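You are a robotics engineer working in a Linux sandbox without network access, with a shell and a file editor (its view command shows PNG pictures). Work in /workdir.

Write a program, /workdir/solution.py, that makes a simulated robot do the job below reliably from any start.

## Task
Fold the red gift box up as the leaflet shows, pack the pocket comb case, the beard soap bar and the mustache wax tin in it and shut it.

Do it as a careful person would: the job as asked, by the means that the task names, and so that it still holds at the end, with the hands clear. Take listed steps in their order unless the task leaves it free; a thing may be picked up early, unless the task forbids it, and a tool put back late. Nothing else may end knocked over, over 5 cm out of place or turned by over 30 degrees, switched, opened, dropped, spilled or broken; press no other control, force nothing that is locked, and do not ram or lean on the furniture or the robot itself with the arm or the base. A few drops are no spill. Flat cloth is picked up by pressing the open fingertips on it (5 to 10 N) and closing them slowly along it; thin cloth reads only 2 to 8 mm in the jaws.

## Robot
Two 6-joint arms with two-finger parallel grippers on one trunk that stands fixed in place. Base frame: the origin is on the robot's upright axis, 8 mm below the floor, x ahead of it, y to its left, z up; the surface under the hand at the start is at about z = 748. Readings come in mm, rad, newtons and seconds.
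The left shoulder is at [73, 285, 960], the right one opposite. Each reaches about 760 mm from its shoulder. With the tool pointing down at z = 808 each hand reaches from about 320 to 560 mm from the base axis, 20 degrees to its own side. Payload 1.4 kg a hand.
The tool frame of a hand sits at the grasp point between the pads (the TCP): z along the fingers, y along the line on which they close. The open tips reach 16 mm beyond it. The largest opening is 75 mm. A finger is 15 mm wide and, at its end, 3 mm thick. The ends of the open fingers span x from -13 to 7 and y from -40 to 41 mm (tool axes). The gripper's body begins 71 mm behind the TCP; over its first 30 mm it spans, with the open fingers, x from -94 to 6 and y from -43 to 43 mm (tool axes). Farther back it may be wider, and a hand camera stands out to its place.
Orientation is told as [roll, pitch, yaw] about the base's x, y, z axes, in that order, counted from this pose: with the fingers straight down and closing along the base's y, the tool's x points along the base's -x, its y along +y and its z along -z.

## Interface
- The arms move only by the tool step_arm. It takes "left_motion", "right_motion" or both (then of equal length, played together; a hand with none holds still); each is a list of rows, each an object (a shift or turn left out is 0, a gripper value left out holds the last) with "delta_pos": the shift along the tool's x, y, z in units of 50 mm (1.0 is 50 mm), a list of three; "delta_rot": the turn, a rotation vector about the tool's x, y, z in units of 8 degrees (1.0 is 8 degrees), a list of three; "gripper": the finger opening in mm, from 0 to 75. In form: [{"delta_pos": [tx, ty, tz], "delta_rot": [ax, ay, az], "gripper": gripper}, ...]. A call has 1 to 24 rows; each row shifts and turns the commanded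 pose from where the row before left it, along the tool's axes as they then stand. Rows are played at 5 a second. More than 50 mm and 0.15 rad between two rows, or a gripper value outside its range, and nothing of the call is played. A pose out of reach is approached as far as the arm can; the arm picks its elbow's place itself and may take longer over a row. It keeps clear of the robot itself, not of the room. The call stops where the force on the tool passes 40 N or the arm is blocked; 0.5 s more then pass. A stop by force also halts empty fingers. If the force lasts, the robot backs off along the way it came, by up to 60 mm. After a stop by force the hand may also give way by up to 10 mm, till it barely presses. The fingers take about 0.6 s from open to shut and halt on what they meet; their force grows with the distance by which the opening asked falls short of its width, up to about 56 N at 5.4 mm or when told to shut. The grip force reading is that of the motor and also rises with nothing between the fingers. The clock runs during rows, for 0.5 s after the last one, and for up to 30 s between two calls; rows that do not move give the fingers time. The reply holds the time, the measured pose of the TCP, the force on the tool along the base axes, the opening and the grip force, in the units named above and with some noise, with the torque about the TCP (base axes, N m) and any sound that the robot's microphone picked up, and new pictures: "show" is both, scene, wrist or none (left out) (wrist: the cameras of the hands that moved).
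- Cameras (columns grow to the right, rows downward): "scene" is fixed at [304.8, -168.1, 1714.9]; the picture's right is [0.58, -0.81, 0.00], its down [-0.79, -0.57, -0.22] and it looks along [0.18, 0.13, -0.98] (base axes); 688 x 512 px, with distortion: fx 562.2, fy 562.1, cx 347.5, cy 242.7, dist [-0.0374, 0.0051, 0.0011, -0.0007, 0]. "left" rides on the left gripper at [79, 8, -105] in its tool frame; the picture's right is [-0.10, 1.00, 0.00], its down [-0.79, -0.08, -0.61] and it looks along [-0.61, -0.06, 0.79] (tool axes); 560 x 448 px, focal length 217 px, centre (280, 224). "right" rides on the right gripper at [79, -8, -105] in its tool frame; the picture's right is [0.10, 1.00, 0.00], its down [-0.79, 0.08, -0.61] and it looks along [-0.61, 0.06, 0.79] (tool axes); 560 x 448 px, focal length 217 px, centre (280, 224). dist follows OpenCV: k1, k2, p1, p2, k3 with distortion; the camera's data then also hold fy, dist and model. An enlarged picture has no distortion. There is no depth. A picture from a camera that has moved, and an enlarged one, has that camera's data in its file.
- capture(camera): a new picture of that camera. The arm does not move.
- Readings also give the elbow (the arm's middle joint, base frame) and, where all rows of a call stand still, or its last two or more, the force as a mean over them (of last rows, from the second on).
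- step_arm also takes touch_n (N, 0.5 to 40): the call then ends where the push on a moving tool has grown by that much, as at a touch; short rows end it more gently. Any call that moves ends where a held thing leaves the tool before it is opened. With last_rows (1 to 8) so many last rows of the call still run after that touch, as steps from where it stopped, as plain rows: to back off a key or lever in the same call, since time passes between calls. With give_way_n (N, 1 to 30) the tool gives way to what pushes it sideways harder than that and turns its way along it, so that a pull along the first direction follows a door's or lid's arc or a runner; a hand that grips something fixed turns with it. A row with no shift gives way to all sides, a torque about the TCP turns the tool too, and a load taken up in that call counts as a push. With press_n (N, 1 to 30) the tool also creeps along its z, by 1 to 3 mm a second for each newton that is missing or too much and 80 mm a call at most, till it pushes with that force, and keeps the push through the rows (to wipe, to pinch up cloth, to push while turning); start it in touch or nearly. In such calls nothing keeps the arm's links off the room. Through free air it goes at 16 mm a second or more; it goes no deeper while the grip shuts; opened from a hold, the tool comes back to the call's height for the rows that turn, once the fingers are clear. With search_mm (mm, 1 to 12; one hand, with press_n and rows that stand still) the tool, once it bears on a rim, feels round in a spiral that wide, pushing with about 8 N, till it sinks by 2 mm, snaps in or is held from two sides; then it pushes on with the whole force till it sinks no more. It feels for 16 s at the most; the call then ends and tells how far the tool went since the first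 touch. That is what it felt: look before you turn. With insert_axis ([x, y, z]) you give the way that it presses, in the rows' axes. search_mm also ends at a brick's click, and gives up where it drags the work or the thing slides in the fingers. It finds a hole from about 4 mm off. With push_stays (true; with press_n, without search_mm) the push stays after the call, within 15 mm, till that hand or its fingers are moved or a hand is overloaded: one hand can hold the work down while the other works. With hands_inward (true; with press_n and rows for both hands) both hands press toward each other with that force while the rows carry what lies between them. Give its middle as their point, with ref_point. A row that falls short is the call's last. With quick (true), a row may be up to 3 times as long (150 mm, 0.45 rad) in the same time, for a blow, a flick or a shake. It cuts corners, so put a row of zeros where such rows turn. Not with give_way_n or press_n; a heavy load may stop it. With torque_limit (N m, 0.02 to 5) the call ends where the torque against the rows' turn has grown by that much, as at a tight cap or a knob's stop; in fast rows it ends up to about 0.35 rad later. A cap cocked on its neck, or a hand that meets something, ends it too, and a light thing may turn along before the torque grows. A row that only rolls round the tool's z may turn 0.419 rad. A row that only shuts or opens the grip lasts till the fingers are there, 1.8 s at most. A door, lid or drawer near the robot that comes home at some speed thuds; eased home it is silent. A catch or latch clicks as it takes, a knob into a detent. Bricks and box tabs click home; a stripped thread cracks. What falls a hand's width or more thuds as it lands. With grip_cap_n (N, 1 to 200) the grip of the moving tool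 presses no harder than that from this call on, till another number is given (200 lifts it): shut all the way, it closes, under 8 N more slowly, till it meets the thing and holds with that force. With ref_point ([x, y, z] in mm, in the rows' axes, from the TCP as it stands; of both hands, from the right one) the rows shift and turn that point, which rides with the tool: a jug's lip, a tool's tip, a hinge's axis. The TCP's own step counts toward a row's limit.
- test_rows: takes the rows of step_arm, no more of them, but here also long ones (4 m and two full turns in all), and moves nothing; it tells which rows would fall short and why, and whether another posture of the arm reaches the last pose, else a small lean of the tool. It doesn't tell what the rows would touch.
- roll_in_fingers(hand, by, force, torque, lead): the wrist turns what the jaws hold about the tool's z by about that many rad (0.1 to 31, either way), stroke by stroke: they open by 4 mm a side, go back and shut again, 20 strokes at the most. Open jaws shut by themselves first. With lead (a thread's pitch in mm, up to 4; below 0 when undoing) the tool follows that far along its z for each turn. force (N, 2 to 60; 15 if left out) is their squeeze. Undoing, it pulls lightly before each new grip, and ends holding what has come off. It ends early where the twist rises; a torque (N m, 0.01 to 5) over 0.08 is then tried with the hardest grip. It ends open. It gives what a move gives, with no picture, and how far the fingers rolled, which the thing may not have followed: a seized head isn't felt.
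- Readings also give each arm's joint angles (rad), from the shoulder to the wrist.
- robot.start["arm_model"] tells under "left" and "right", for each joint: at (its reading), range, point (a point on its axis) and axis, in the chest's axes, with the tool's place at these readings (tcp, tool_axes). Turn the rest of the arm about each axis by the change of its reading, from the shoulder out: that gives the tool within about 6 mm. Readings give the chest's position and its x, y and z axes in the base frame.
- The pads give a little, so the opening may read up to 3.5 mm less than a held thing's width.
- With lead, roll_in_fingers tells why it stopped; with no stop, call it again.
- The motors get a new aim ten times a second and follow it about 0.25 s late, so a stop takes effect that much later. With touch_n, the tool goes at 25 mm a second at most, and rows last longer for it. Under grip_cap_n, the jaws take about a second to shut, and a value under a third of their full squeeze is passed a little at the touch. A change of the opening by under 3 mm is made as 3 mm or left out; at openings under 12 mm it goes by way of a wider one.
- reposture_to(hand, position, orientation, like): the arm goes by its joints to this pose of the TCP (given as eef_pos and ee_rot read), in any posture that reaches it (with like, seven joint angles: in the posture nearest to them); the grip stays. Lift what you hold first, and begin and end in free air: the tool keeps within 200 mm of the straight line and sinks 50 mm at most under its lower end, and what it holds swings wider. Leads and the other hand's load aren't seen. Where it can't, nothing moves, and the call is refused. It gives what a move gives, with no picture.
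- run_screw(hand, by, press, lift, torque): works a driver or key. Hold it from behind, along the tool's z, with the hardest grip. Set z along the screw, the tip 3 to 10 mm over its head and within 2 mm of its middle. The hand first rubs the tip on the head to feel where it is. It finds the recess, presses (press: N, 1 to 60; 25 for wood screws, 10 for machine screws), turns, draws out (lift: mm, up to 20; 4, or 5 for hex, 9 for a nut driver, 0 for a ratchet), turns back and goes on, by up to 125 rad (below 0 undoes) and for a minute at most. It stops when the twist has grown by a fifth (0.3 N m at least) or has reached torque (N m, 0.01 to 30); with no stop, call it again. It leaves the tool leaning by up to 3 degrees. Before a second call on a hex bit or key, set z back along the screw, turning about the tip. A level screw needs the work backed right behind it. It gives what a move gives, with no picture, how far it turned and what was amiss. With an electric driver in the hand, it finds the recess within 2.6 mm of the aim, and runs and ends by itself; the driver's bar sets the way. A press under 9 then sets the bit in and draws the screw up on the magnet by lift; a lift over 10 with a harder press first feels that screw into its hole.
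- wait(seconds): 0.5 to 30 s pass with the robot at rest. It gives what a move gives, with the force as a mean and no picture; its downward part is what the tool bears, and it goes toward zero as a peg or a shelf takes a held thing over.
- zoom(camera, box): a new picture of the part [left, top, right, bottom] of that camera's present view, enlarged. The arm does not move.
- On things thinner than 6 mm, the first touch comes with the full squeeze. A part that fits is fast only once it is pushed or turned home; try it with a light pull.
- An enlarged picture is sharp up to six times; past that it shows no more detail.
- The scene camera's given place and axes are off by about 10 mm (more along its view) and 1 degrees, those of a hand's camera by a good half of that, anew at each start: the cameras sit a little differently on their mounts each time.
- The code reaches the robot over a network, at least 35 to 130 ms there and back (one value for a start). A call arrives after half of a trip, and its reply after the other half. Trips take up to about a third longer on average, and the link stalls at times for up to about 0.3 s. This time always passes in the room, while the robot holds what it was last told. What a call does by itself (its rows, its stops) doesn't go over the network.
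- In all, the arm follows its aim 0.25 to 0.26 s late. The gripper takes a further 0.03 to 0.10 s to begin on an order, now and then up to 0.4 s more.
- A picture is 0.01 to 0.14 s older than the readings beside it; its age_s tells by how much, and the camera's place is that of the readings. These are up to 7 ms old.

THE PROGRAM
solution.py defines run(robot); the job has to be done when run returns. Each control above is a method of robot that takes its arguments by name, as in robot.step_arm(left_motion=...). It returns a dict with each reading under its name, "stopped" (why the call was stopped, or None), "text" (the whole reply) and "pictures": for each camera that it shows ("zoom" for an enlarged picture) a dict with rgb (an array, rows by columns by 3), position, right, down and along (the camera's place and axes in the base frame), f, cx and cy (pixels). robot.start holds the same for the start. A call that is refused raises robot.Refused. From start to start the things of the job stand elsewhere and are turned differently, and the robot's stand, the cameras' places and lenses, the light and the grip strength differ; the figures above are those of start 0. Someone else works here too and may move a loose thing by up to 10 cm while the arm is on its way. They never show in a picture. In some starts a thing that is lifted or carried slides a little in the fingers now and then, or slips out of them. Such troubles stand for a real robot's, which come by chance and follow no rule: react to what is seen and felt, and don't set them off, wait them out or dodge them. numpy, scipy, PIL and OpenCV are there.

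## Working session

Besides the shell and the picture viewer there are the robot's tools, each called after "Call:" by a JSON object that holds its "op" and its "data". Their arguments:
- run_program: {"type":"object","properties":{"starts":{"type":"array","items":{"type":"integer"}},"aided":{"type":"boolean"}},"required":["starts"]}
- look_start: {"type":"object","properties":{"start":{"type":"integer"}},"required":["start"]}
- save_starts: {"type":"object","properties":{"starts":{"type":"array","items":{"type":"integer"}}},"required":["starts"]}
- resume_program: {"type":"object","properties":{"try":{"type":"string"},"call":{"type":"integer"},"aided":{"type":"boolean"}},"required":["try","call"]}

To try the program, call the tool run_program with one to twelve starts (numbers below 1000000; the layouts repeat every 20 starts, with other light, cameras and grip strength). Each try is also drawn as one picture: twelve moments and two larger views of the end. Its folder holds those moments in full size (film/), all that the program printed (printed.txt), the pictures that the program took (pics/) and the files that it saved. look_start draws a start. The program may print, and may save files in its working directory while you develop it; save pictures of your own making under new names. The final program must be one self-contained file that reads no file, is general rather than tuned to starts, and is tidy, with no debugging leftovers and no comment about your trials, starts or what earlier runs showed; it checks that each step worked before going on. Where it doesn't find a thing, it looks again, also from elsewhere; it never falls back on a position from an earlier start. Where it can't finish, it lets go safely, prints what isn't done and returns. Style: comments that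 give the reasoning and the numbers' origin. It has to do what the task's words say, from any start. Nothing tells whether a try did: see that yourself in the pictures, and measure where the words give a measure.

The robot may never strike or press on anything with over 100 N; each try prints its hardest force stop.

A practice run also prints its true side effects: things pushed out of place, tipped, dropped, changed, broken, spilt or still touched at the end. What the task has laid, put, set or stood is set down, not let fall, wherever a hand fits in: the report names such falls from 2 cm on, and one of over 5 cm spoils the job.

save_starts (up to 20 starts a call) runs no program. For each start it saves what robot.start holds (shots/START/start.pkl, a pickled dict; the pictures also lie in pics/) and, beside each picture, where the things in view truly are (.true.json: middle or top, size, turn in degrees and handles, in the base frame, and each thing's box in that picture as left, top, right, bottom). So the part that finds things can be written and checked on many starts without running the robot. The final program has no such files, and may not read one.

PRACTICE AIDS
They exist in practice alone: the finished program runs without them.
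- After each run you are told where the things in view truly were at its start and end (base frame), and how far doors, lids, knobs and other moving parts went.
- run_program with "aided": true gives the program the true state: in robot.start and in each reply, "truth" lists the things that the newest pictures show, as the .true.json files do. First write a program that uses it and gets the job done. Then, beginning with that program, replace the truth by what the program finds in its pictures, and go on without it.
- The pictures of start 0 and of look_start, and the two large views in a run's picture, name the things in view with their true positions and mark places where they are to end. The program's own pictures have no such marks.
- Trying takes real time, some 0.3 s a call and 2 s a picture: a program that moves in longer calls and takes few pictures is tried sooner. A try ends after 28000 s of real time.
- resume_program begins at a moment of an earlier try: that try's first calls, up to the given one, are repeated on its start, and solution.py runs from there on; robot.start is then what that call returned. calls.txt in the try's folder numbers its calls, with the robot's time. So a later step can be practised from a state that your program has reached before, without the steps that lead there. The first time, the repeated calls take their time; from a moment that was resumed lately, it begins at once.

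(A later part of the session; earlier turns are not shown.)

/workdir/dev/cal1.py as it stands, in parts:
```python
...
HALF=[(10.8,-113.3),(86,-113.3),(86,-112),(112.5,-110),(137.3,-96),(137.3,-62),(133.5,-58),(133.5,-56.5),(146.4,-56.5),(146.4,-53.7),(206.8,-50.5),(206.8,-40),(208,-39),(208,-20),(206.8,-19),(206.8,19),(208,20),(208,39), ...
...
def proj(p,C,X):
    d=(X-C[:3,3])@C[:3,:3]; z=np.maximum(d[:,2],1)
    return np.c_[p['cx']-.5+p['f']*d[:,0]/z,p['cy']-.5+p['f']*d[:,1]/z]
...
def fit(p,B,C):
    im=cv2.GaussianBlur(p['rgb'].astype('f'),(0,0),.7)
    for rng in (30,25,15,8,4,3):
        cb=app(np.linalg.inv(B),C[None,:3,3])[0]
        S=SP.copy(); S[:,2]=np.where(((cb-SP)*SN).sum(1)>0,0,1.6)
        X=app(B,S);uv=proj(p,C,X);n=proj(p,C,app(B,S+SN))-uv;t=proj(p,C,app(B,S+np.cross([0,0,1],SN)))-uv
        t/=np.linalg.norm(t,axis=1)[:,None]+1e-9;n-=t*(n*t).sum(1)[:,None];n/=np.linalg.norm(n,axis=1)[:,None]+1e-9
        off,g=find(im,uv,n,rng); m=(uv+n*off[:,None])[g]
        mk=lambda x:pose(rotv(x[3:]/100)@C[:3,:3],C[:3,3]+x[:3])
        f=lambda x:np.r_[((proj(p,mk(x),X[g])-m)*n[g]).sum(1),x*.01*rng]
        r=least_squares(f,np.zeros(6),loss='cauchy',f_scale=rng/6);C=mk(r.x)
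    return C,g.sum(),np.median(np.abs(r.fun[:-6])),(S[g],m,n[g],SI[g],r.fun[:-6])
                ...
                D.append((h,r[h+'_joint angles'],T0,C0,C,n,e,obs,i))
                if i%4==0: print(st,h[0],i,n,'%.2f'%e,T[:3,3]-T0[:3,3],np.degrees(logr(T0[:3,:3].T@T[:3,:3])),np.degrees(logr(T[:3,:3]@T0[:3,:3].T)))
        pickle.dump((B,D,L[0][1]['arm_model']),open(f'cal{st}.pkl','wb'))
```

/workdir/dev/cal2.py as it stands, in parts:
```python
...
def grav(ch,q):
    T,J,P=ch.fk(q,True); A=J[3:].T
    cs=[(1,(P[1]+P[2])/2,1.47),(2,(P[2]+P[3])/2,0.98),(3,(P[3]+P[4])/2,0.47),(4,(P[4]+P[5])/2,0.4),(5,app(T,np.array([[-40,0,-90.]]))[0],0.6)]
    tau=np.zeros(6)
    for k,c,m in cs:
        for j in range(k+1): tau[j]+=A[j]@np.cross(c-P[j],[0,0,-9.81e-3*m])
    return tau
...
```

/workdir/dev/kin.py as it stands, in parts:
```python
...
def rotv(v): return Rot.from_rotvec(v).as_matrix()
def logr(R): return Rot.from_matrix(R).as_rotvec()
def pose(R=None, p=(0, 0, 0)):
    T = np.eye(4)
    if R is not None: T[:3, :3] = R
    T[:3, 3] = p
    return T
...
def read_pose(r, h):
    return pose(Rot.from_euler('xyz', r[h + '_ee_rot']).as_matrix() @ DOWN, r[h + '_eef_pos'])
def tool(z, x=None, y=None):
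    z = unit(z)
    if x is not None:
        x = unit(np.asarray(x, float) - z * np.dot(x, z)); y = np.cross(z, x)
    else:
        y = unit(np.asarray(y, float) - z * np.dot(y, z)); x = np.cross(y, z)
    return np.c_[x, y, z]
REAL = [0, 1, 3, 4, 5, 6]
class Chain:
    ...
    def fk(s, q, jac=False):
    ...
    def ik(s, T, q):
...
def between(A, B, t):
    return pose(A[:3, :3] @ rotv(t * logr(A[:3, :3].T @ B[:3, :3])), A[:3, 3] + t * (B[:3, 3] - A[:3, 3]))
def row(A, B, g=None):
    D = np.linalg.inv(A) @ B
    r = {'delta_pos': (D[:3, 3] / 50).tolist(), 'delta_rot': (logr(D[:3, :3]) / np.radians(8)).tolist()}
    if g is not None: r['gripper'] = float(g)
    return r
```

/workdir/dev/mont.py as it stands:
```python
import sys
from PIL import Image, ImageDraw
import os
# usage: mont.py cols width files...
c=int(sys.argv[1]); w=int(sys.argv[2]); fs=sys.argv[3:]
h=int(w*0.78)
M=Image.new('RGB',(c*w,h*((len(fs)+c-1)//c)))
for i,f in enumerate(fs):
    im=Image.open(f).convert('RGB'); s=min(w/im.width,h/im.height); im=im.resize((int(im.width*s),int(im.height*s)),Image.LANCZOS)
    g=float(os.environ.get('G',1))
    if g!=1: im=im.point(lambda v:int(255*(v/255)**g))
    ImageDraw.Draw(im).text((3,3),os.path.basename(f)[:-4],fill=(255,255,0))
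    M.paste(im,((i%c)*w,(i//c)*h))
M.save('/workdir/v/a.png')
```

View /workdir/v/a.png

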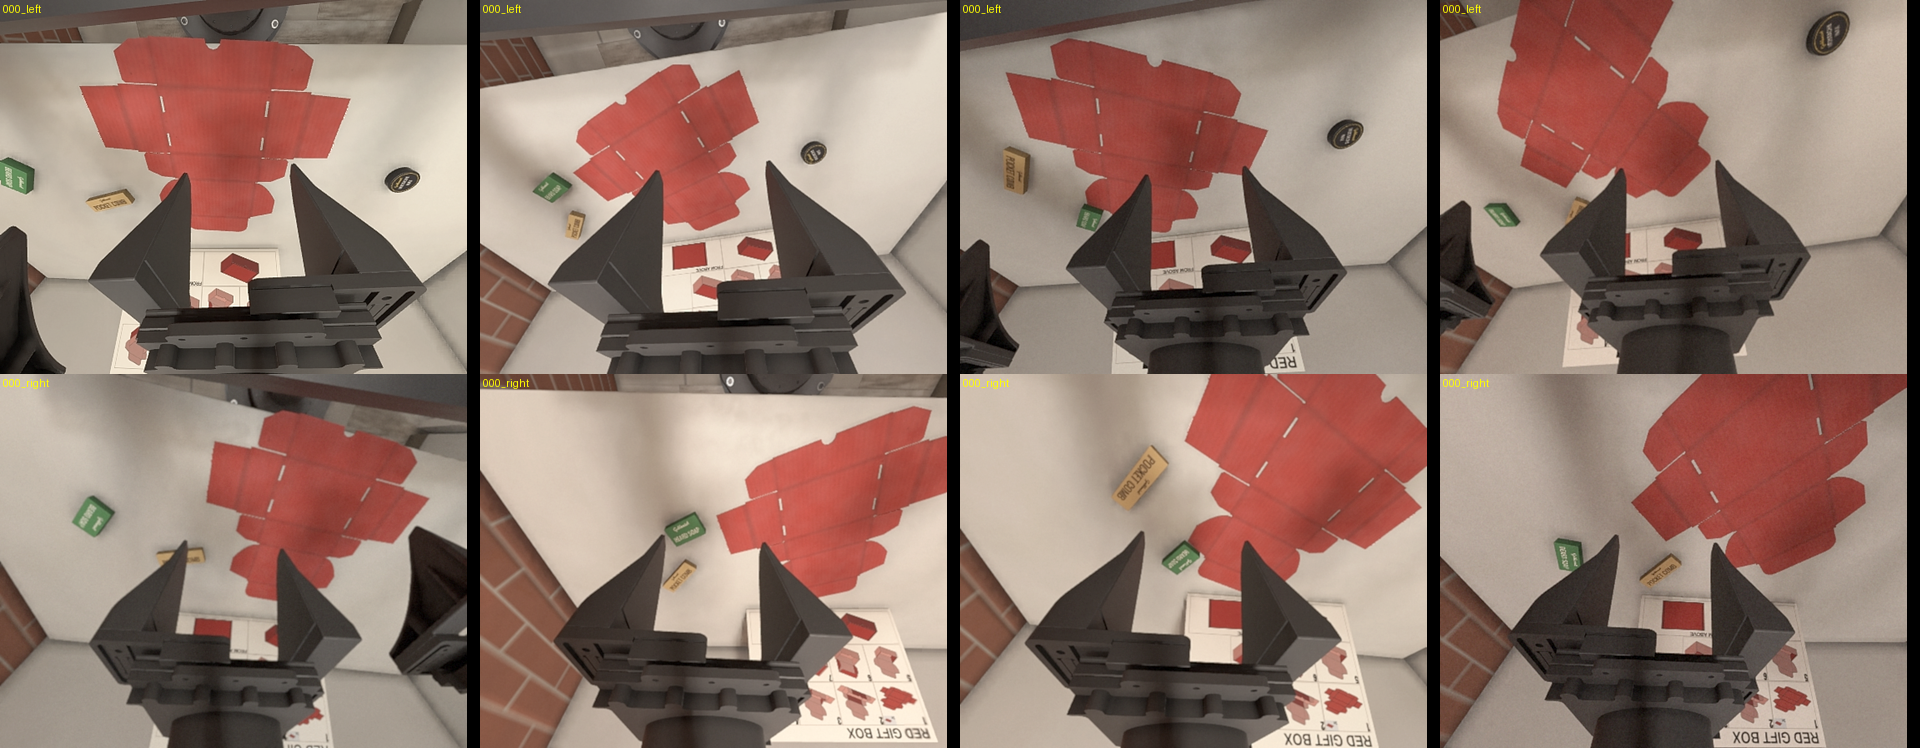

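```bash
cd /workdir/dev && python3 - <<'E'
s=open('cal1.py').read()
s=s.replace("m=(uv+n*off[:,None])[g]","m=(uv+n*(off[:,None]+.38))[g]")
import re
s=re.sub(r"HALF=.*\n","HALF=[(10.8, -113.4), (86.0, -113.4), (86.0, -112), (112.4, -110.2), (137.4, -96.2), (137.4, -62.0), (133.5, -58.0), (133.5, -56.7), (146.4, -56.7), (146.4, -53.7), (206.8, -50.7), (206.8, -40.0), (208.0, -39.0), (208.0, -20.0), (206.8, -19.0), (206.8, 19.0), (208.0, 20.0), (208.0, 39.0), (206.8, 40.0), (206.8, 50.7), (146.4, 53.7), (146.4, 56.7), (133.5, 56.7), (133.5, 58.0), (137.4, 62.0), (137.4, 96.3), (112.5, 110.3), (86.0, 112.1), (86.6, 116.8), (95.9, 120.9), (104.2, 127.1), (113.0, 136.6), (121.5, 148.5), (129.5, 162.1), (129.5, 201.0), (80.0, 218.6), (80.0, 223.7), (75.7, 223.7), (75.8, 253.5), (74.1, 261.9), (69.2, 269.2), (62.2, 273.9), (53.8, 275.6)]\n",s,1)
s=s.replace("if i%4==0: print","if 0: print")
open('cal1.py','w').write(s)
E
python3 cal1.py 2>/dev/null; cat > cal5.py <<'E'
from cal2 import *
for st,h in ((2,'left'),(2,'right'),(4,'right')):
    B,D,am=pickle.load(open(f'cal{st}.pkl','rb'))
    L=pickle.load(open(f'../runs/005_start{st}/log.pkl','rb'))
    ch=Chain(am[h]); d=[x for x in D if x[0]==h and x[5]>70 and x[6]<.15 and x[8]>0]
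    Q=[np.array(x[1])[REAL] for x in d]; G=[grav(ch,q) for q in Q]
    Ms=[np.linalg.inv(x[2])@x[3] for x in d]
    # direction of last motion
    Dr=[]
    for x,q in zip(d,Q):
        A=L[x[8]-1][0][h];Bc=L[x[8]][0][h]; qq=np.array(L[x[8]-1][1][h+'_joint angles'])[REAL]; pl=np.zeros(6)
        for t in np.linspace(0,1,15):
            qn=ch.ik(between(A,Bc,t),qq)[0]; pl=np.clip(pl+(qn-qq)/.01,-1,1); qq=qn
        Dr.append(pl)
    def res(x,mode,js=False):
        out=[]
        for q,g,o,M,dr in zip(Q,G,d,Ms,Dr):
            dq=x[:6]+x[12:18]*g+x[18:24]*np.tanh(g/.05)*[0,0,0,1,1,1]
            if mode&1: dq+=x[30:36]*dr
            T=ch.fk(q+np.radians(dq)); To=o[4]@np.linalg.inv(Ms[0]@pose(rotv(np.radians(x[9:12])),x[6:9]))
            if mode&2: T=pose(rotv(np.radians(x[27:30])*[1,1,0]),x[24:27]+ch.pt[0])@pose(None,-ch.pt[0])@T
            out.append(np.r_[T[:3,3]-To[:3,3],np.degrees(logr(T[:3,:3]@To[:3,:3].T))*3] if not js else np.degrees(ch.ik(To,q)[0]-q))
        return np.array(out)
    for mode in (0,1,2,3):
        r=least_squares(lambda x:np.r_[res(x,mode).ravel(),x*.1],np.zeros(36),loss='soft_l1')
        print(st,h,len(d),mode,'mad',np.median(np.abs(res(r.x,mode)),0)*1.5,*([r.x[:6],r.x[6:12],'\n     ',r.x[12:18],r.x[18:24],r.x[24:30],r.x[30:]] if mode>2 else []))
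    if (st,h)==(2,'left'):
        E=res(r.x,3,True)
        for j in (0,3,4,5):
            k=np.argsort([g[j] if j else dr[j] for g,dr in zip(G,Dr)]); print('j',j,' '.join('%.2f/%+.0f:%.1f'%(G[i][j],Dr[i][j],E[i,j]) for i in k))
E
python3 cal5.py
```

```text
2 left 26 0 mad [1.05 0.99 0.89 0.64 0.76 1.04]
2 left 26 1 mad [1.1  0.97 0.95 0.61 0.84 0.72]
2 left 26 2 mad [0.75 0.65 0.33 0.31 0.35 0.52]
2 left 26 3 mad [0.51 0.31 0.29 0.28 0.19 0.2 ] [-0.67  0.27 -0.06 -1.41 -2.79  2.61] [-1.81 -0.51  9.19  0.19 -1.08  0.97] 
      [-0.    0.06  0.08  0.27  0.73  0.02] [-0.   -0.   -0.    0.15  0.09  0.11] [-4.04  4.09 -1.98  0.03 -1.12 -0.  ] [-0.16 -0.01 -0.   -0.03 -0.01 -0.01]
j 0 0.00/-1:-0.2 0.00/-1:-0.0 0.00/-1:-0.5 0.00/-1:-0.3 0.00/-1:-0.8 0.00/-1:-0.5 0.00/-1:-0.7 0.00/-1:-0.7 0.00/-1:-0.4 0.00/-1:-0.5 0.00/-1:-0.3 0.00/-1:-0.5 0.00/-1:-0.4 0.00/-1:-0.5 0.00/-1:-0.3 0.00/+1:-0.2 0.00/+1:-0.6 0.00/+1:-0.7 0.00/+1:-0.5 0.00/+1:-0.8 0.00/+1:-0.6 0.00/+1:-0.5 0.00/+1:-0.6 0.00/+1:-0.5 0.00/+1:-0.6 0.00/+1:-0.4
j 3 -0.38/+1:-3.4 -0.36/-1:-2.7 -0.26/+1:-3.2 -0.24/+1:-3.0 -0.23/+1:-2.7 -0.21/-1:-2.5 -0.15/+1:-3.0 -0.08/+1:-2.9 -0.06/+1:-2.1 -0.02/-1:-3.1 0.07/-1:-1.8 0.13/+1:-2.5 0.20/-1:-1.9 0.23/+1:-4.5 0.23/+1:-2.6 0.33/+1:-1.8 0.44/-1:-2.4 0.48/+1:-2.2 0.48/-1:-1.9 0.56/+1:-1.6 0.58/-1:-2.2 0.63/+1:-2.3 0.74/-1:-2.3 0.80/-1:-2.2 0.93/-1:-1.6 1.14/-1:-1.6
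j 4 -0.35/+1:-2.3 -0.28/+1:-2.2 -0.27/+1:-2.0 -0.26/+1:-2.3 -0.25/-1:-2.3 -0.20/+1:-2.1 -0.20/+1:-2.0 -0.19/-1:-2.3 -0.16/+1:-2.1 -0.16/+1:-2.1 -0.15/+1:-2.1 -0.14/-1:-2.0 -0.10/+1:-2.1 -0.09/+1:-2.3 -0.09/+1:-2.3 0.02/-1:-1.7 0.02/+1:-1.9 0.03/-1:-1.9 0.05/-1:-2.2 0.06/-1:-1.8 0.07/-1:-2.0 0.13/-1:-1.9 0.24/-1:-1.9 0.30/-1:-1.9 0.32/-1:-1.9 0.34/+0:-1.9
j 5 -0.02/+1:2.2 -0.02/+1:2.5 -0.01/+0:2.0 -0.01/+1:2.4 -0.01/-0:2.4 -0.00/+1:2.6 -0.00/-1:2.4 -0.00/+1:2.6 0.00/+1:2.8 0.00/-1:3.0 0.00/-1:3.0 0.00/-1:3.3 0.01/-1:2.8 0.01/-1:3.4 0.01/-1:2.3 0.01/+1:3.0 0.01/+1:2.8 0.01/-1:3.0 0.01/-1:2.5 0.01/+1:2.8 0.01/-1:2.2 0.01/-1:2.5 0.01/+1:3.0 0.01/-1:3.1 0.01/+1:3.2 0.01/+1:3.1
2 right 26 0 mad [3.3  3.96 1.18 2.52 1.23 1.14]
2 right 26 1 mad [2.42 2.09 1.52 1.76 0.95 0.93]
2 right 26 2 mad [0.82 0.89 0.46 0.35 0.3  0.66]
2 right 26 3 mad [0.29 0.46 0.38 0.38 0.3  0.31] [ 0.05  0.07 -0.6   4.48 -0.44 -0.66] [-0.27 -1.57 -4.25 -0.13  0.53 -0.13] 
      [-0.    0.06  0.18  0.35  0.31  0.05] [ 0.   -0.    0.    0.07  0.15  0.44] [19.8  -1.58 -5.05  0.41 -0.89  0.  ] [-0.22 -0.12 -0.05 -0.03 -0.08  0.01]
4 right 26 0 mad [1.3  1.52 0.56 0.35 0.43 0.75]
4 right 26 1 mad [0.41 0.7  0.46 0.5  0.28 0.44]
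4 right 26 2 mad [0.91 0.92 0.35 0.31 0.31 0.58]
4 right 26 3 mad [0.42 0.44 0.32 0.24 0.21 0.2 ] [-0.01  0.37 -0.18 -0.07  0.01  1.46] [ 0.82  3.17  1.76  0.08 -0.09 -0.7 ] 
      [-0.    0.03  0.15  0.51  0.43  0.04] [-0.    0.    0.    0.06  0.13  0.1 ] [ 2.44  1.27 -2.04  0.05 -1.02 -0.  ] [-0.18 -0.05 -0.05 -0.04 -0.04 -0.04]<stdin>:4: DeprecationWarning: 'count' is passed as positional argument
```

```bash
cd /workdir/dev && cat > cal6.py <<'E'
from cal2 import *
PAR={}
for st,h in ((2,'left'),(2,'right'),(4,'left'),(4,'right')):
    B,D,am=pickle.load(open(f'cal{st}.pkl','rb'))
    L=pickle.load(open(f'../runs/005_start{st}/log.pkl','rb'))
    ch=Chain(am[h]); d=[x for x in D if x[0]==h and x[8]>0]
    Q=np.array([np.array(x[1])[REAL] for x in d]); G=np.array([grav(ch,q) for q in Q]);Dr=[];E=[]
    for x,q in zip(d,Q):
        A=L[x[8]-1][0][h];Bc=L[x[8]][0][h]; qq=np.array(L[x[8]-1][1][h+'_joint angles'])[REAL]; pl=np.zeros(6)
        for t in np.linspace(0,1,15):
            qn=ch.ik(between(A,Bc,t),qq)[0]; pl=np.clip(pl+(qn-qq)/.01,-1,1); qq=qn
        Dr.append(pl);E.append(np.degrees(qq-q))
    Dr=np.array(Dr);E=np.array(E)
    o=[]
    for j in range(6):
        A=np.c_[np.ones(len(E)),Dr[:,j],G[:,j]]; c=np.linalg.solve(A.T@A+.01*np.eye(3),A.T@E[:,j]); o.append(f'{c} {(A@c-E[:,j]).std():.2f}')
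    print(st,h,' '.join(o))
    k=[i for i,x in enumerate(d) if x[5]>70 and x[6]<.15]; M=np.linalg.inv(d[0][2])@d[0][3]
    def model(x,q,g,dr):
        return pose(rotv(np.radians(x[27:30])*[1,1,0]),x[24:27]+ch.pt[0])@pose(None,-ch.pt[0])@ch.fk(q+np.radians(x[:6]+x[12:18]*g+x[18:24]*np.tanh(g/.05)*[0,0,0,1,1,1]+x[30:36]*dr))
    def res(x):
        out=[]
        for i in k:
            T=model(x,Q[i],G[i],Dr[i]); To=d[i][4]@np.linalg.inv(M@pose(rotv(np.radians(x[9:12])),x[6:9]))
            out.append(np.r_[T[:3,3]-To[:3,3],np.degrees(logr(T[:3,:3]@To[:3,:3].T))*3])
        return np.array(out)
    x=least_squares(lambda x:np.r_[res(x).ravel(),x*.1],np.zeros(36),loss='soft_l1').x
    PAR[st,h]=(x,M)
    Mt=M@pose(rotv(np.radians(x[9:12])),x[6:9])
    print('   start err',model(x,ch.q0,grav(ch,ch.q0),0)[:3,3]-ch.T0[:3,3],'tips',proj(L[0][1]['pictures'][h],Mt,np.array([[7,-39,16],[7,39,16.]])).ravel())
    im=L[0][1]['pictures'][h]['rgb'][170:260,180:400]; im=cv2.resize(im,None,fx=4,fy=4,interpolation=cv2.INTER_CUBIC)
    for uv in proj(L[0][1]['pictures'][h],Mt,np.array([[7,-37.5,16],[7,37.5,16.],[7,-40.5,16],[7,40.5,16.],[-8,-37.5,16],[-8,37.5,16.]])): cv2.circle(im,tuple(int(round(v)) for v in (uv-[180,170]+.5)*4-.5),2,(0,255,0),-1)
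    cv2.imwrite(f'../v/t{st}{h}.png',im[...,::-1])
pickle.dump(PAR,open('par.pkl','wb'))
cv2.imwrite('../v/a.png',np.vstack([np.hstack([cv2.imread(f'../v/t{st}{h}.png') for h in ('left','right')]) for st in (2,4)]))
E
python3 cal6.py
```

```text
2 left [0.13 0.19 0.  ] 0.12 [-0.99  0.74  0.11] 0.36 [ 1.19  0.58 -0.33] 0.53 [-0.02  0.51  0.1 ] 0.38 [ 0.    0.42 -0.45] 0.23 [0.22 0.34 0.6 ] 0.20
   start err [-4.73 -3.5  -2.37] tips [220.26 204.76 349.38 191.47]
2 right [0.51 0.13 0.  ] 0.45 [ 0.11  0.8  -0.02] 0.21 [-0.47  0.66  0.07] 0.53 [ 0.13  0.38 -0.69] 0.55 [ 0.58  0.44 -0.69] 0.52 [-0.47  0.47 -2.17] 0.35
   start err [  0.05 -10.26   0.48] tips [221.65 196.12 338.35 206.28]
4 left [1.44 4.98 0.  ] 7.53 [50.92  7.31 -5.34] 18.28 [-57.33  18.67  12.12] 28.05 [-34.76   6.84  97.29] 28.39 [-30.01  13.7   24.68] 24.53 [-20.04  13.64 757.31] 49.83
   start err [-0.21  8.85 -2.04] tips [212.02 203.42 345.29 192.25]
4 right [0.03 0.27 0.  ] 0.17 [-0.33  0.88  0.02] 0.26 [-1.47  0.61  0.26] 0.38 [ 0.28  0.37 -0.48] 0.28 [-0.04  0.39 -0.73] 0.17 [-0.13  0.39  0.48] 0.18
   start err [-1.05  1.6  -1.92] tips [220.27 187.96 341.84 199.52]
```

View /workdir/v/a.png

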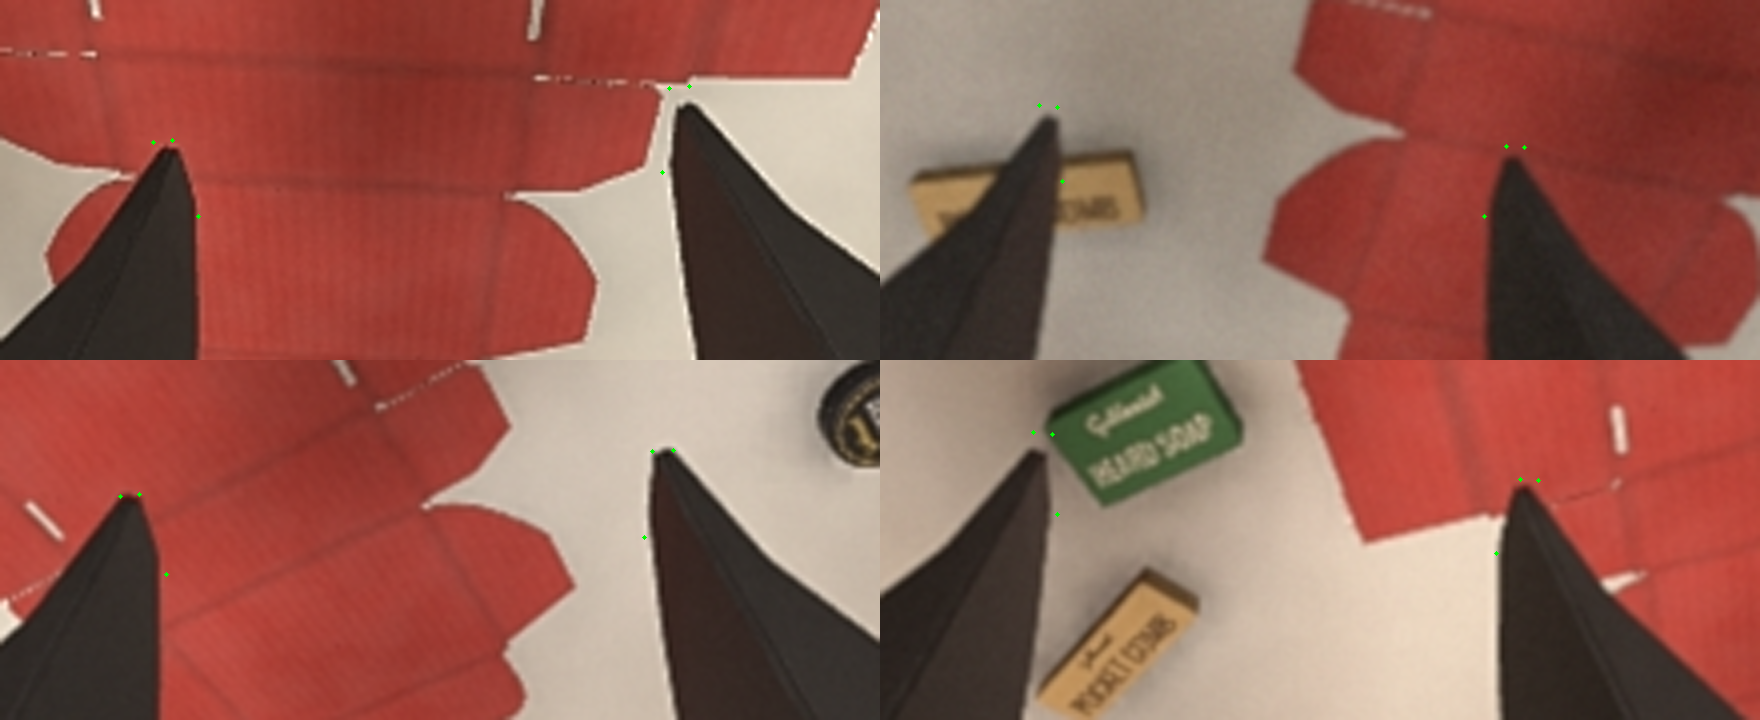

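```bash
cd /workdir/dev && python3 - <<'E'
from cal1 import *
for st,h,rg in ((4,'left',range(2,16)),(2,'right',range(29,55))):
    L=pickle.load(open(f'../runs/005_start{st}/log.pkl','rb'))
    for i in rg:
        c,r=L[i];M=read_pose(r,h)
        ex=[l for l in r['text'].split('\n') if not l.startswith(('left_','right_','time','chest','left joints','right joints','truth'))]
        if ex or st==4: print(i,M[:3,3]-c[h][:3,3],np.degrees(logr(M[:3,:3]@c[h][:3,:3].T)),ex,c[h][:3,3] if ex else '',set(r)-set(L[1][1]))
E
```

```text
2 [-3.07  5.48  0.48] [-0.2   0.51  1.  ] []  set()
3 [-2.52 -1.11  0.48] [-0.4   0.27 -0.53] []  set()
4 [-0.17 -0.5   1.02] [-0.34 -0.48  0.3 ] []  set()
5 [-0.45 -2.09  4.26] [-0.43 -0.43 -0.96] []  set()
6 [46.23 17.64 26.28] [-22.43 -22.61 101.53] ['left hand out of reach, approached as far as the arm can: row 4 (row 4: joint 4 at its end (1 is at the shoulder); short by 2.0 mm and 0.105 rad)'] [442.87  24.06 827.82] {'left hand out of reach, approached as far as the arm can'}
7 [ 106.81 -124.64    8.81] [-16.31 -23.98  95.89] ['left hand out of reach, approached as far as the arm can: row 14 (row 14: joint 6 at its end (1 is at the shoulder); short by 6.0 mm and 0.105 rad)'] [356.09  80.24 807.69] {'left hand out of reach, approached as far as the arm can'}
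8 [80.06 87.2  54.14] [-16.8  -23.04  96.39] []  set()
9 [119.24  72.11  14.94] [-49.19 -36.89 125.81] ['left hand out of reach, approached as far as the arm can: row 2 (row 2: joint 4 at its end (1 is at the shoulder); short by 5.0 mm and 0.07 rad)'] [417.46 -12.21 856.76] {'left hand out of reach, approached as far as the arm can'}
10 [ 278.19 -102.48   23.22] [-47.24 -36.28 124.97] []  set()
11 [ 268.71 -121.01    6.16] [-57.1  -92.66  67.48] ['left hand out of reach, approached as far as the arm can: row 2 (row 2: joint 6 at its end (1 is at the shoulder); short by 1.0 mm and 0.052 rad)'] [324.89  74.61 808.34] {'left hand out of reach, approached as far as the arm can'}
12 [153.3   -0.52  62.67] [-47.64 -78.72  74.76] ['left hand out of reach, approached as far as the arm can: row 3 (row 3: joint 4 at its end (1 is at the shoulder); short by 8.0 mm and 0.035 rad)'] [414.2  -18.58 822.33] {'left hand out of reach, approached as far as the arm can'}
13 [186.8  -82.38 -14.43] [-81.22 -80.8   91.51] ['left hand out of reach, approached as far as the arm can: row 13 (row 13: the arm is stretched; short by 2.0 mm and 0.052 rad)'] [364.9   33.78 847.33] {'left hand out of reach, approached as far as the arm can'}
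14 [106.83  -5.62 -17.11] [-60.9  -37.55 116.35] ['left hand out of reach, approached as far as the arm can: row 4 (row 4: joint 5 at its end (1 is at the shoulder); short by 3.0 mm and 0.052 rad)'] [430.47 -16.18 859.21] {'left hand out of reach, approached as far as the arm can'}
15 [212.2  -21.02   6.12] [ -4.85 -58.35   6.22] ['left hand out of reach, approached as far as the arm can: row 1 (row 1: joint 5 at its end (1 is at the shoulder); short by 6.0 mm and 0.122 rad)'] [323.7    0.92 837.38] {'left hand out of reach, approached as far as the arm can'}
```

```bash
cd /workdir
cd dev && cat > arm.py <<'E'
HANDS=('left','right')
TIP=pose(None,(-1,0,15.5))
SAG=np.radians([0,.05,.14,.4,.45,0]); PLAY=np.radians([.18,.06,.04,.04,.04,.02]); HANG=np.radians([0,0,0,.1,.12,.15])
LAG=np.radians([.2,.8,.6,.42,.4,.38])*.85
def app(T,X): return np.asarray(X,float)@T[:3,:3].T+T[:3,3]
class Unreachable(Exception): pass
class Arm:
    def __init__(s,h,r):
        s.h=h; s.ch=Chain(r['arm_model'][h],(0,0,960)); s.aim=read_pose(r,h)
        s.off=np.zeros(6); s.base=np.eye(4); s.way=np.zeros(6); s.bias=np.zeros(6); s.read(r); s.goal=s.q.copy(); s.g=75
    def read(s,r):
        s.q=s.ch.ik(read_pose(r,s.h),np.array(r[s.h+'_joint angles'])[REAL])[0]; s.F=np.array(r[s.h+'_wrist_force']); s.width=r[s.h+'_gripper_width']
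    def grav(s,q):
        T,J,P=s.ch.fk(q,True); A=J[3:].T; tau=np.zeros(6)
        for k,c,m in [(1,(P[1]+P[2])/2,1.47),(2,(P[2]+P[3])/2,0.98),(3,(P[3]+P[4])/2,0.47),(4,(P[4]+P[5])/2,0.4),(5,app(T,[-40,0,-90.]),0.6)]:
            tau[:k+1]+=(A[:k+1]*np.cross(c-P[:k+1],[0,0,-9.81e-3*m])).sum(1)
        return tau
    def dq(s,q,way):
        g=s.grav(q); return s.off+SAG*g+HANG*np.tanh(g/.05)-PLAY*way
    def tip(s,q=None):
        q=s.q if q is None else q
        return s.base@s.ch.fk(q+s.dq(q,s.way))@TIP
    def solve(s,T,q=None):
        q=s.goal if q is None else q
        lim=s.ch.lim; s.ch.lim=lim+s.off[:,None]+[.03,-.03]
        qt,e=s.ch.ik(np.linalg.inv(s.base)@T@np.linalg.inv(TIP),q+s.off); s.ch.lim=lim
        if e>1: raise Unreachable(f'{s.h} {e:.1f} {np.round(qt,2)} {np.round(T[:3,3])}')
        return qt-s.dq(qt-s.off,s.way)
    def line(s,Ts,step=25,turn=.12):
        out=[];A=s.tip(s.goal);q=s.goal
        for B in Ts:
            n=max(1,int(np.ceil(max(np.linalg.norm(B[:3,3]-A[:3,3])/step,np.linalg.norm(logr(A[:3,:3].T@B[:3,:3]))/turn))))
            for i in range(n): q=s.solve(between(A,B,(i+1)/n),q); out.append(q)
            A=B
        return out
    def swing(s,T):
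        q=s.solve(T,s.ch.q0*[1,1,1,1,1,0]); n=1
        while True:
            Q=[s.goal+(q-s.goal)*i/n for i in range(n+1)]; F=[s.ch.fk(a) for a in Q]
            if all(np.linalg.norm(a[:3,3]-b[:3,3])<38 and np.linalg.norm(logr(a[:3,:3].T@b[:3,:3]))<.115 for a,b in zip(F,F[1:])): return Q[1:]
            n+=1+n//3
class Rig:
    def __init__(s,robot):
        s.robot=robot; s.r=robot.start; s.arm={h:Arm(h,s.r) for h in HANDS}; s.calls=0
    def play(s,paths,grip={},free=(),**kw):
        n=max([len(p) for p in paths.values()]+[1])
        paths={h:list(paths.get(h,[])) or [s.arm[h].goal] for h in set(paths)|set(grip)}
        for i in range(0,n,24):
            rows={}
            for h,p in paths.items():
                a=s.arm[h]; rows[h+'_motion']=R=[]
                for k in range(i,min(n,i+24)):
                    q=p[min(k,len(p)-1)]; a.way=np.clip(a.way+(q-a.goal)/.003,-1,1); a.goal=q
                    T=a.ch.fk(q+a.bias+LAG*a.way)
                    T=between(a.aim,T,min(1,49/(np.linalg.norm(T[:3,3]-a.aim[:3,3])+1e-9),.147/(np.linalg.norm(logr(a.aim[:3,:3].T@T[:3,:3]))+1e-9)))
                    R.append(row(a.aim,T,grip.get(h) if k==0 else None)); a.aim=T
            s.r=r=s.robot.step_arm(**rows,**kw); s.calls+=1
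            for a in s.arm.values(): a.read(r)
            ex=[l for l in r['text'].split('\n') if not l.startswith(('left_','right_','time','chest','left joints','right joints','truth')) and 'mean' not in l]
            if ex: print('  !!',s.calls,ex)
            if r['stopped'] or 'out of reach' in r['text']:
                for h in paths:
                    a=s.arm[h]; a.aim=read_pose(r,h); a.goal=a.q.copy()
                return False
        for h in free:
            a=s.arm[h]; a.bias+=.7*(a.goal-a.q)
        return True
    def settle(s,hs,tol=.7,n=5):
        for _ in range(n):
            hs=[h for h in hs if np.linalg.norm(s.err(h))>tol]
            if not hs: break
            s.play({h:[s.arm[h].goal] for h in hs},free=hs)
    def err(s,h):
        a=s.arm[h]; return a.tip()[:3,3]-a.tip(a.goal)[:3,3]
E
cat > x.py <<'E'
# experiment helpers
import pickle,cv2
np.set_printoptions(suppress=True,precision=1,linewidth=200)
def ori(az,lean=0,to=0):
    """camera side toward az (deg, box frame); hand leans by lean toward azimuth to"""
    a,l,t=np.radians([az,lean,to])
    return rotv(l*np.array([-np.sin(t),np.cos(t),0]))@tool([0,0,-1],x=[np.cos(a),np.sin(a),0])
SH={'left':'L','right':'R','front':'f','back':'b','wall':'w','outer':'o','inner':'i','top':'t','ear':'e','lid':'l','wing':'g','tuck':'tk','flap':''}
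class X(Rig):
    def __init__(s,robot,st):
        Rig.__init__(s,robot); PAR=pickle.load(open('/workdir/dev/par2.pkl','rb'))
        for h in HANDS: s.arm[h].off,s.arm[h].base,s.arm[h].mount=PAR[st,h]
        s.B=pickle.load(open(f'/workdir/dev/cal{st}.pkl','rb'))[0]; s.sc=s.r['pictures']['scene']
    def P(s,p,R): return s.B@pose(R,p)
    def state(s,tag=''):
        o=[]
        for t in s.r.get('truth',[]):
            if t['name']=='red gift box': o.insert(0,'box%s y%d t%d'%(np.round(app(np.linalg.inv(s.B),t['centre'])).astype(int),t['yaw'],t['tilt']))
            elif 'now' in t and abs(t['now'])>0: o.append(''.join(SH[w] for w in t['name'].split()[3:])+'=%d'%t['now'])
        Bi=np.linalg.inv(s.B)
        print(s.calls,tag,*['%s%s F%s'%(h[0].upper(),(Bi@s.arm[h].tip())[:3,3],np.round(Bi[:3,:3]@s.arm[h].F).astype(int)) for h in HANDS],*o[:1],*sorted(o[1:]))
    def go(s,tag=None,step=25,free=False,grip={},swing=False,kw={},**tg):
        paths={h:(s.arm[h].swing(T) if swing else s.arm[h].line(T if isinstance(T,list) else [T],step)) for h,T in tg.items()}
        s.play(paths,grip,free=list(tg) if free else (),**kw)
        if free: s.settle(list(tg))
        if tag is not None: s.state(tag)
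    def snap(s,name,p=(0,30,30),w=130,hands=()):
        sc=s.sc;d=app(s.B,p)-sc['position']; z=d@sc['along']; u=sc['cx']+sc['f']*(d@sc['right'])/z; v=sc['cy']+sc['f']*(d@sc['down'])/z
        for h in hands:
            r=s.robot.capture(camera=h); s.calls+=1; cv2.imwrite(f's{s.calls:03d}_{name}_{h}.png',r['pictures'][h]['rgb'][::-1,::-1,::-1])
        s.r=r={**s.r,**s.robot.zoom(camera='scene',box=[int(u-w),int(v-w*.75),int(u+w),int(v+w*.75)])}; s.calls+=1
        cv2.imwrite(f's{s.calls:03d}_{name}.png',r['pictures']['zoom']['rgb'][...,::-1])
    def save(s,name):
        d=dict(s.__dict__); d.pop('robot'); d['arm']={h:{**a.__dict__,'ch':a.ch.__dict__} for h,a in s.arm.items()}; pickle.dump(d,open(name+'.pkl','wb')); print('saved',name,s.calls)
    @staticmethod
    def load(robot,f):
        s=X.__new__(X); s.__dict__=pickle.load(open(f,'rb')); s.robot=robot
        for h,d in list(s.arm.items()):
            a=Arm.__new__(Arm); a.__dict__=d; c=Chain.__new__(Chain); c.__dict__=d['ch']; a.ch=c; s.arm[h]=a
        return s
E
cat > cal7.py <<'E'
from cal1 import *
exec(open('arm.py').read())
PAR={}
for st,h in ((2,'left'),(2,'right')):
    B,D,am=pickle.load(open(f'cal{st}.pkl','rb'))
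    L=pickle.load(open(f'../runs/005_start{st}/log.pkl','rb'))
    a=Arm(h,L[0][1]); ch=a.ch; d=[x for x in D if x[0]==h and x[8]>0 and x[5]>70 and x[6]<.15]
    Q=[];M=np.linalg.inv(d[0][2]@TIP)@d[0][3]
    for x in d:
        A=L[x[8]-1][0][h];Bc=L[x[8]][0][h]; qq=np.array(L[x[8]-1][1][h+'_joint angles'])[REAL]; pl=np.zeros(6)
        for t in np.linspace(0,1,15):
            qn=ch.ik(between(A,Bc,t),qq)[0]; pl=np.clip(pl+(qn-qq)/.01,-1,1); qq=qn
        a.read(L[x[8]][1]); Q.append(a.q+a.dq(a.q,pl))
    un=lambda x:(np.radians(x[:6]),pose(rotv(np.radians(np.r_[x[15:17],0])),x[12:15]+ch.pt[0])@pose(None,-ch.pt[0]),M@pose(rotv(np.radians(x[9:12])),x[6:9]))
    def res(x):
        o,b,m=un(x); out=[]
        for q,dd in zip(Q,d):
            T=b@ch.fk(q+o)@TIP; To=dd[4]@np.linalg.inv(m); out.append(np.r_[T[:3,3]-To[:3,3],np.degrees(logr(T[:3,:3]@To[:3,:3].T))*3])
        return np.array(out)
    x=least_squares(lambda x:np.r_[res(x).ravel(),x*.1],np.zeros(17),loss='soft_l1').x
    print(x,np.median(np.abs(res(x)),0)*1.5); PAR[st,h]=un(x)
pickle.dump(PAR,open('par2.pkl','wb'))
E
python3 cal7.py
cat > e3.py <<'E'
def run(robot):
    x=X(robot,2); P=x.P
    RL=ori(220,15,200); RR=ori(270,12,0)
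    x.go(swing=True,free=True,left=P([-20,0,80],RL),right=P([230,0,80],RR),grip=dict(left=0,right=0),kw=dict(show='both'))
    x.go('hover',free=True,left=P([-20,0,8],RL),right=P([216,0,8],RR))
    for z in (4,2,0,-2,-4,-7,-10):
        x.go('z%d'%z,left=P([-20,0,z+2],RL),right=P([216,0,z],RR))
    x.go('z',right=P([216,0,-1],RR))
    x.save('a')
    for u in (212,209,206,203,200):
        x.go('u%d'%u,right=P([u,0,-1],RR))
    x.snap('edge',hands=['right'])
    for u,z in ((199,2),(198,5),(197,10),(195,20),(190,30)):
        x.go('lift%d'%z,step=3,right=P([u,0,z],RR))
    x.snap('lift',hands=['right'])
E
cat kin.py arm.py x.py e3.py > ../solution.py
```

```text
[-0.66  0.32 -0.31 -1.46 -2.75  2.67 -1.66 -0.53  9.09  0.18 -1.11  1.01 -4.05  4.09 -1.81  0.06 -1.05] [0.47 0.36 0.28 0.32 0.25 0.2 ]
[ 0.04 -0.03 -0.54  4.61 -0.42 -0.67 -0.39 -1.62 -4.36 -0.11  0.57 -0.13 19.69 -1.52 -5.83  0.36 -0.81] [0.43 0.59 0.34 0.23 0.19 0.23]
```

Call:
{"op": "run_program", "data": {"starts": [2], "aided": true}}

```text
start 2: the program ran to its end; ended at 27 s after 34 calls; force stops 0; side effects: gift box is still touched; picture: runs/006_start2/film.png
truly, at the start (base frame, mm): red gift box middle [294.0, -11.0, 740.0], turned -96.0 degrees; pocket comb case middle [451.0, -274.0, 747.0], turned 103.0 degrees; red gift box inside top [298.0, -12.0, 741.0], turned -96.0 degrees; beard soap bar middle [376.0, -442.0, 749.0], turned -41.0 degrees; mustache wax tin middle [416.0, 338.0, 748.0], turned 178.0 degrees; red gift box front wall middle [210.0, -2.0, 740.0], turned to 0.0 degrees (shut 90.0, open 0.0); red gift box left outer wall middle [306.0, 106.0, 740.0], turned to -0.0 degrees (shut 90.0, open 0.0); red gift box left front ear middle [223.0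, 107.0, 740.0], turned to -0.0 degrees (shut 90.0, open 0.0); red gift box left wall top middle [310.0, 137.0, 740.0], turned to 0.0 degrees (shut 90.0, open 0.0); red gift box right wall top middle [279.0, -159.0, 740.0], turned to 0.0 degrees (shut 90.0, open 0.0); red gift box right inner wall middle [276.0, -190.0, 740.0], turned to 0.0 degrees (shut 90.0, open 0.0); red gift box back wall middle [379.0, -20.0, 740.0], turned to -0.0 degrees (shut 90.0, open 0.0); red gift box right outer wall middle [282.0, -128.0, 740.0], turned to -0.0 degrees (shut 90.0, open 0.0); red gift box left back ear middle [389.0, 90.0, 740.0], turned to 0.0 degrees (shut 90.0, open 0.0); red gift box left inner wall middle [313.0, 167.0, 740.0], turned to 0.0 degrees (shut 90.0, open 0.0); red gift box right back ear middle [366.0, -130.0, 740.0], turned to 0.0 degrees (shut 90.0, open 0.0)
truly, at the end (base frame, mm): red gift box middle [294.0, -11.0, 740.0], turned -96.0 degrees; pocket comb case middle [451.0, -274.0, 747.0], turned 103.0 degrees; red gift box inside top [298.0, -12.0, 741.0], turned -96.0 degrees; beard soap bar middle [376.0, -442.0, 749.0], turned -41.0 degrees; mustache wax tin middle [416.0, 338.0, 748.0], turned 178.0 degrees; red gift box right inner wall middle [276.0, -190.0, 740.0], turned to -0.0 degrees (shut 90.0, open 0.0); red gift box right wall top middle [279.0, -159.0, 740.0], turned to -0.0 degrees (shut 90.0, open 0.0); red gift box front wall middle [210.0, -3.0, 740.0], turned to 0.0 degrees (shut 90.0, open 0.0); red gift box right outer wall middle [282.0, -128.0, 740.0], turned to 0.0 degrees (shut 90.0, open 0.0); red gift box left outer wall middle [306.0, 106.0, 740.0], turned to 0.0 degrees (shut 90.0, open 0.0); red gift box back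 wall middle [379.0, -20.0, 740.0], turned to -0.0 degrees (shut 90.0, open 0.0); red gift box left front ear middle [223.0, 107.0, 740.0], turned to 0.0 degrees (shut 90.0, open 0.0); red gift box right back ear middle [366.0, -130.0, 740.0], turned to 0.0 degrees (shut 90.0, open 0.0); red gift box left back ear middle [389.0, 90.0, 740.0], turned to 0.0 degrees (shut 90.0, open 0.0); red gift box left wall top middle [310.0, 137.0, 740.0], turned to -0.0 degrees (shut 90.0, open 0.0); red gift box right front ear middle [200.0, -113.0, 740.0], turned to 0.0 degrees (shut 90.0, open 0.0)
truly, parts that move: red gift box front wall turns from 90 (shut) to 0 (open) degrees: 0 at the start, 0 to 0 on the way, 0 at the end; red gift box left outer wall turns from 90 (shut) to 0 (open) degrees: -0 at the start, -0 to -0 on the way, 0 at the end; red gift box left front ear turns from 90 (shut) to 0 (open) degrees: -0 at the start, -0 to -0 on the way, 0 at the end; red gift box left wall top turns from 90 (shut) to 0 (open) degrees: 0 at the start, 0 to 0 on the way, -0 at the end; red gift box right wall top turns from 90 (shut) to 0 (open) degrees: 0 at the start, 0 to 0 on the way, -0 at the end; red gift box right inner wall turns from 90 (shut) to 0 (open) degrees: 0 at the start, 0 to 0 on the way, -0 at the end; red gift box back wall turns from 90 (shut) to 0 (open) degrees: -0 at the start, -0 to -0 on the way, -0 at the end; red gift box right outer wall turns from 90 (shut) to 0 (open) degrees: -0 at the start, -0 to -0 on the way, 0 at the end
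12 hover L[-20.4  -0.3   7.7] F[0 0 1] R[216.3  -0.    6.9] F[ 0  0 -1] box[0 0 1] y-96 t0
13 z4 L[-21.7  -2.1   4.5] F[-1  1  1] R[215.9   2.1   6.6] F[ 1 -1  0] box[0 0 1] y-96 t0
14 z2 L[-22.   -2.5   3.7] F[-1 -1  1] R[214.7   3.    5.1] F[ 1 -1  0] box[0 0 1] y-96 t0
15 z0 L[-22.   -2.5   3.4] F[-1  0  3] R[215.    3.6   2.8] F[1 1 0] box[0 0 1] y-96 t0
16 z-2 L[-21.9  -2.5   3.3] F[-1  0  2] R[214.6   3.5   1.2] F[1 0 3] box[0 0 1] y-96 t0
17 z-4 L[-21.8  -2.3   3.3] F[-1 -1  4] R[214.6   3.5   1.1] F[ 1 -1  3] box[0 0 1] y-96 t0
18 z-7 L[-21.8  -2.4   3.1] F[-2 -1  6] R[214.5   3.5   1.1] F[1 0 2] box[0 0 1] y-96 t0
  !! 19 ["right hand out of reach, approached as far as the arm can: row 1 (row 1: the arm would meet the robot's body; short by 3.0 mm and 0.0 rad)"]
19 z-10 L[-21.8  -2.4   2.9] F[-2 -1  8] R[214.5   3.5   1.1] F[0 0 3] box[0 0 1] y-96 t0
20 z L[-21.7  -2.4   3. ] F[-3 -2  8] R[215.1   3.8   0.8] F[ 0 -2  4] box[0 0 1] y-96 t0
saved a 20
21 u212 L[-21.8  -2.4   3. ] F[-1 -1  9] R[214.4   3.4   0.9] F[ 2 -2  3] box[0 0 1] y-96 t0
22 u209 L[-21.8  -2.4   3. ] F[-1 -1  9] R[213.9   3.4   0.9] F[ 3 -1  4] box[0 0 1] y-96 t0
23 u206 L[-21.8  -2.4   3. ] F[-2 -1  8] R[213.7   3.2   1. ] F[ 4 -2  5] box[0 0 1] y-96 t0
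24 u203 L[-21.8  -2.4   3. ] F[-3 -1  8] R[213.6   3.4   0.6] F[ 5 -2  7] box[0 0 1] y-96 t0
25 u200 L[-21.8  -2.4   3. ] F[-1 -2  8] R[213.2   3.5   0.5] F[ 6 -1  9] box[0 0 1] y-96 t0
28 lift2 L[-21.8  -2.4   3. ] F[-2 -1  9] R[208.2   6.    2.3] F[ 2 -1  0] box[0 0 1] y-96 t0
29 lift5 L[-21.7  -2.4   3. ] F[-2 -2  8] R[201.7   8.3   6.3] F[ 0  0 -1] box[0 0 1] y-96 t0
30 lift10 L[-21.7  -2.4   3. ] F[-2 -2  8] R[199.   10.6  11.6] F[ 1  0 -1] box[0 0 1] y-96 t0
31 lift20 L[-21.7  -2.4   3. ] F[-2 -1  8] R[196.4  10.9  21.1] F[ 0 -1 -1] box[0 0 1] y-96 t0
32 lift30 L[-21.7  -2.4   3. ] F[-3 -1  9] R[191.   10.7  31.3] F[-1  0  0] box[0 0 1] y-96 t0
```

```bash
cd /workdir/dev && cat > e4.py <<'E'
def run(robot):
    x=X(robot,2); P=x.P
    global LAG
    LAG=LAG*0
    x.go(swing=True,left=P([-120,90,100],ori(220)),right=P([120,90,100],ori(320)),grip=dict(left=0,right=0))
    L=[]
    def st(d,n=1):
        x.play({h:[x.arm[h].goal+np.radians(d)*(i+1)/n*np.array([1,1,-1,1,1,1]) for i in range(n)] for h in HANDS})
        L.append((d,n,[np.degrees(x.arm[h].goal-x.arm[h].q)*[1,1,-1,1,1,1] for h in HANDS]))
    for d in [3,0]+[.2]*4+[-.3]*9+[.3]*9: st(d)
    for d,n in [(-3,1),(3,1),(-3,10),(3,10),(-8,3),(8,3)]: st(d,n)
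    open('o.txt','w').write('\n'.join('%5.1f %2d '%(d,n)+' '.join('%5.2f'%v for v in np.r_[e[0],e[1]]) for d,n,e in L))
    # where does the body stop the hand?
    o=[]
    for az,ln,to,z in [(270,0,0,10),(270,0,0,60),(270,30,270,20),(0,0,0,10),(0,30,270,20),(0,50,270,20),(60,0,0,10)]:
      for u in (0,200):
        try: x.go(swing=True,right=P([u,90,z+10],ori(az,ln,to)),left=P([-300,50,150],ori(220)))
        except Unreachable as e: o.append(str(e)); continue
        a=x.arm['right']; d=a.aim[:3,:3].T@[-.2,0,0]
        r=robot.test_rows(right_motion=[{'delta_pos':d.tolist()}]*24); o.append(f"{az,ln,to,z,u} {a.aim[:3,3]} "+r['text'][:170].replace('\n',' '))
    open('o2.txt','w').write('\n'.join(o)+'\n'+r['text'])
E
cat kin.py arm.py x.py e4.py > ../solution.py
```

```text
(no output)
```

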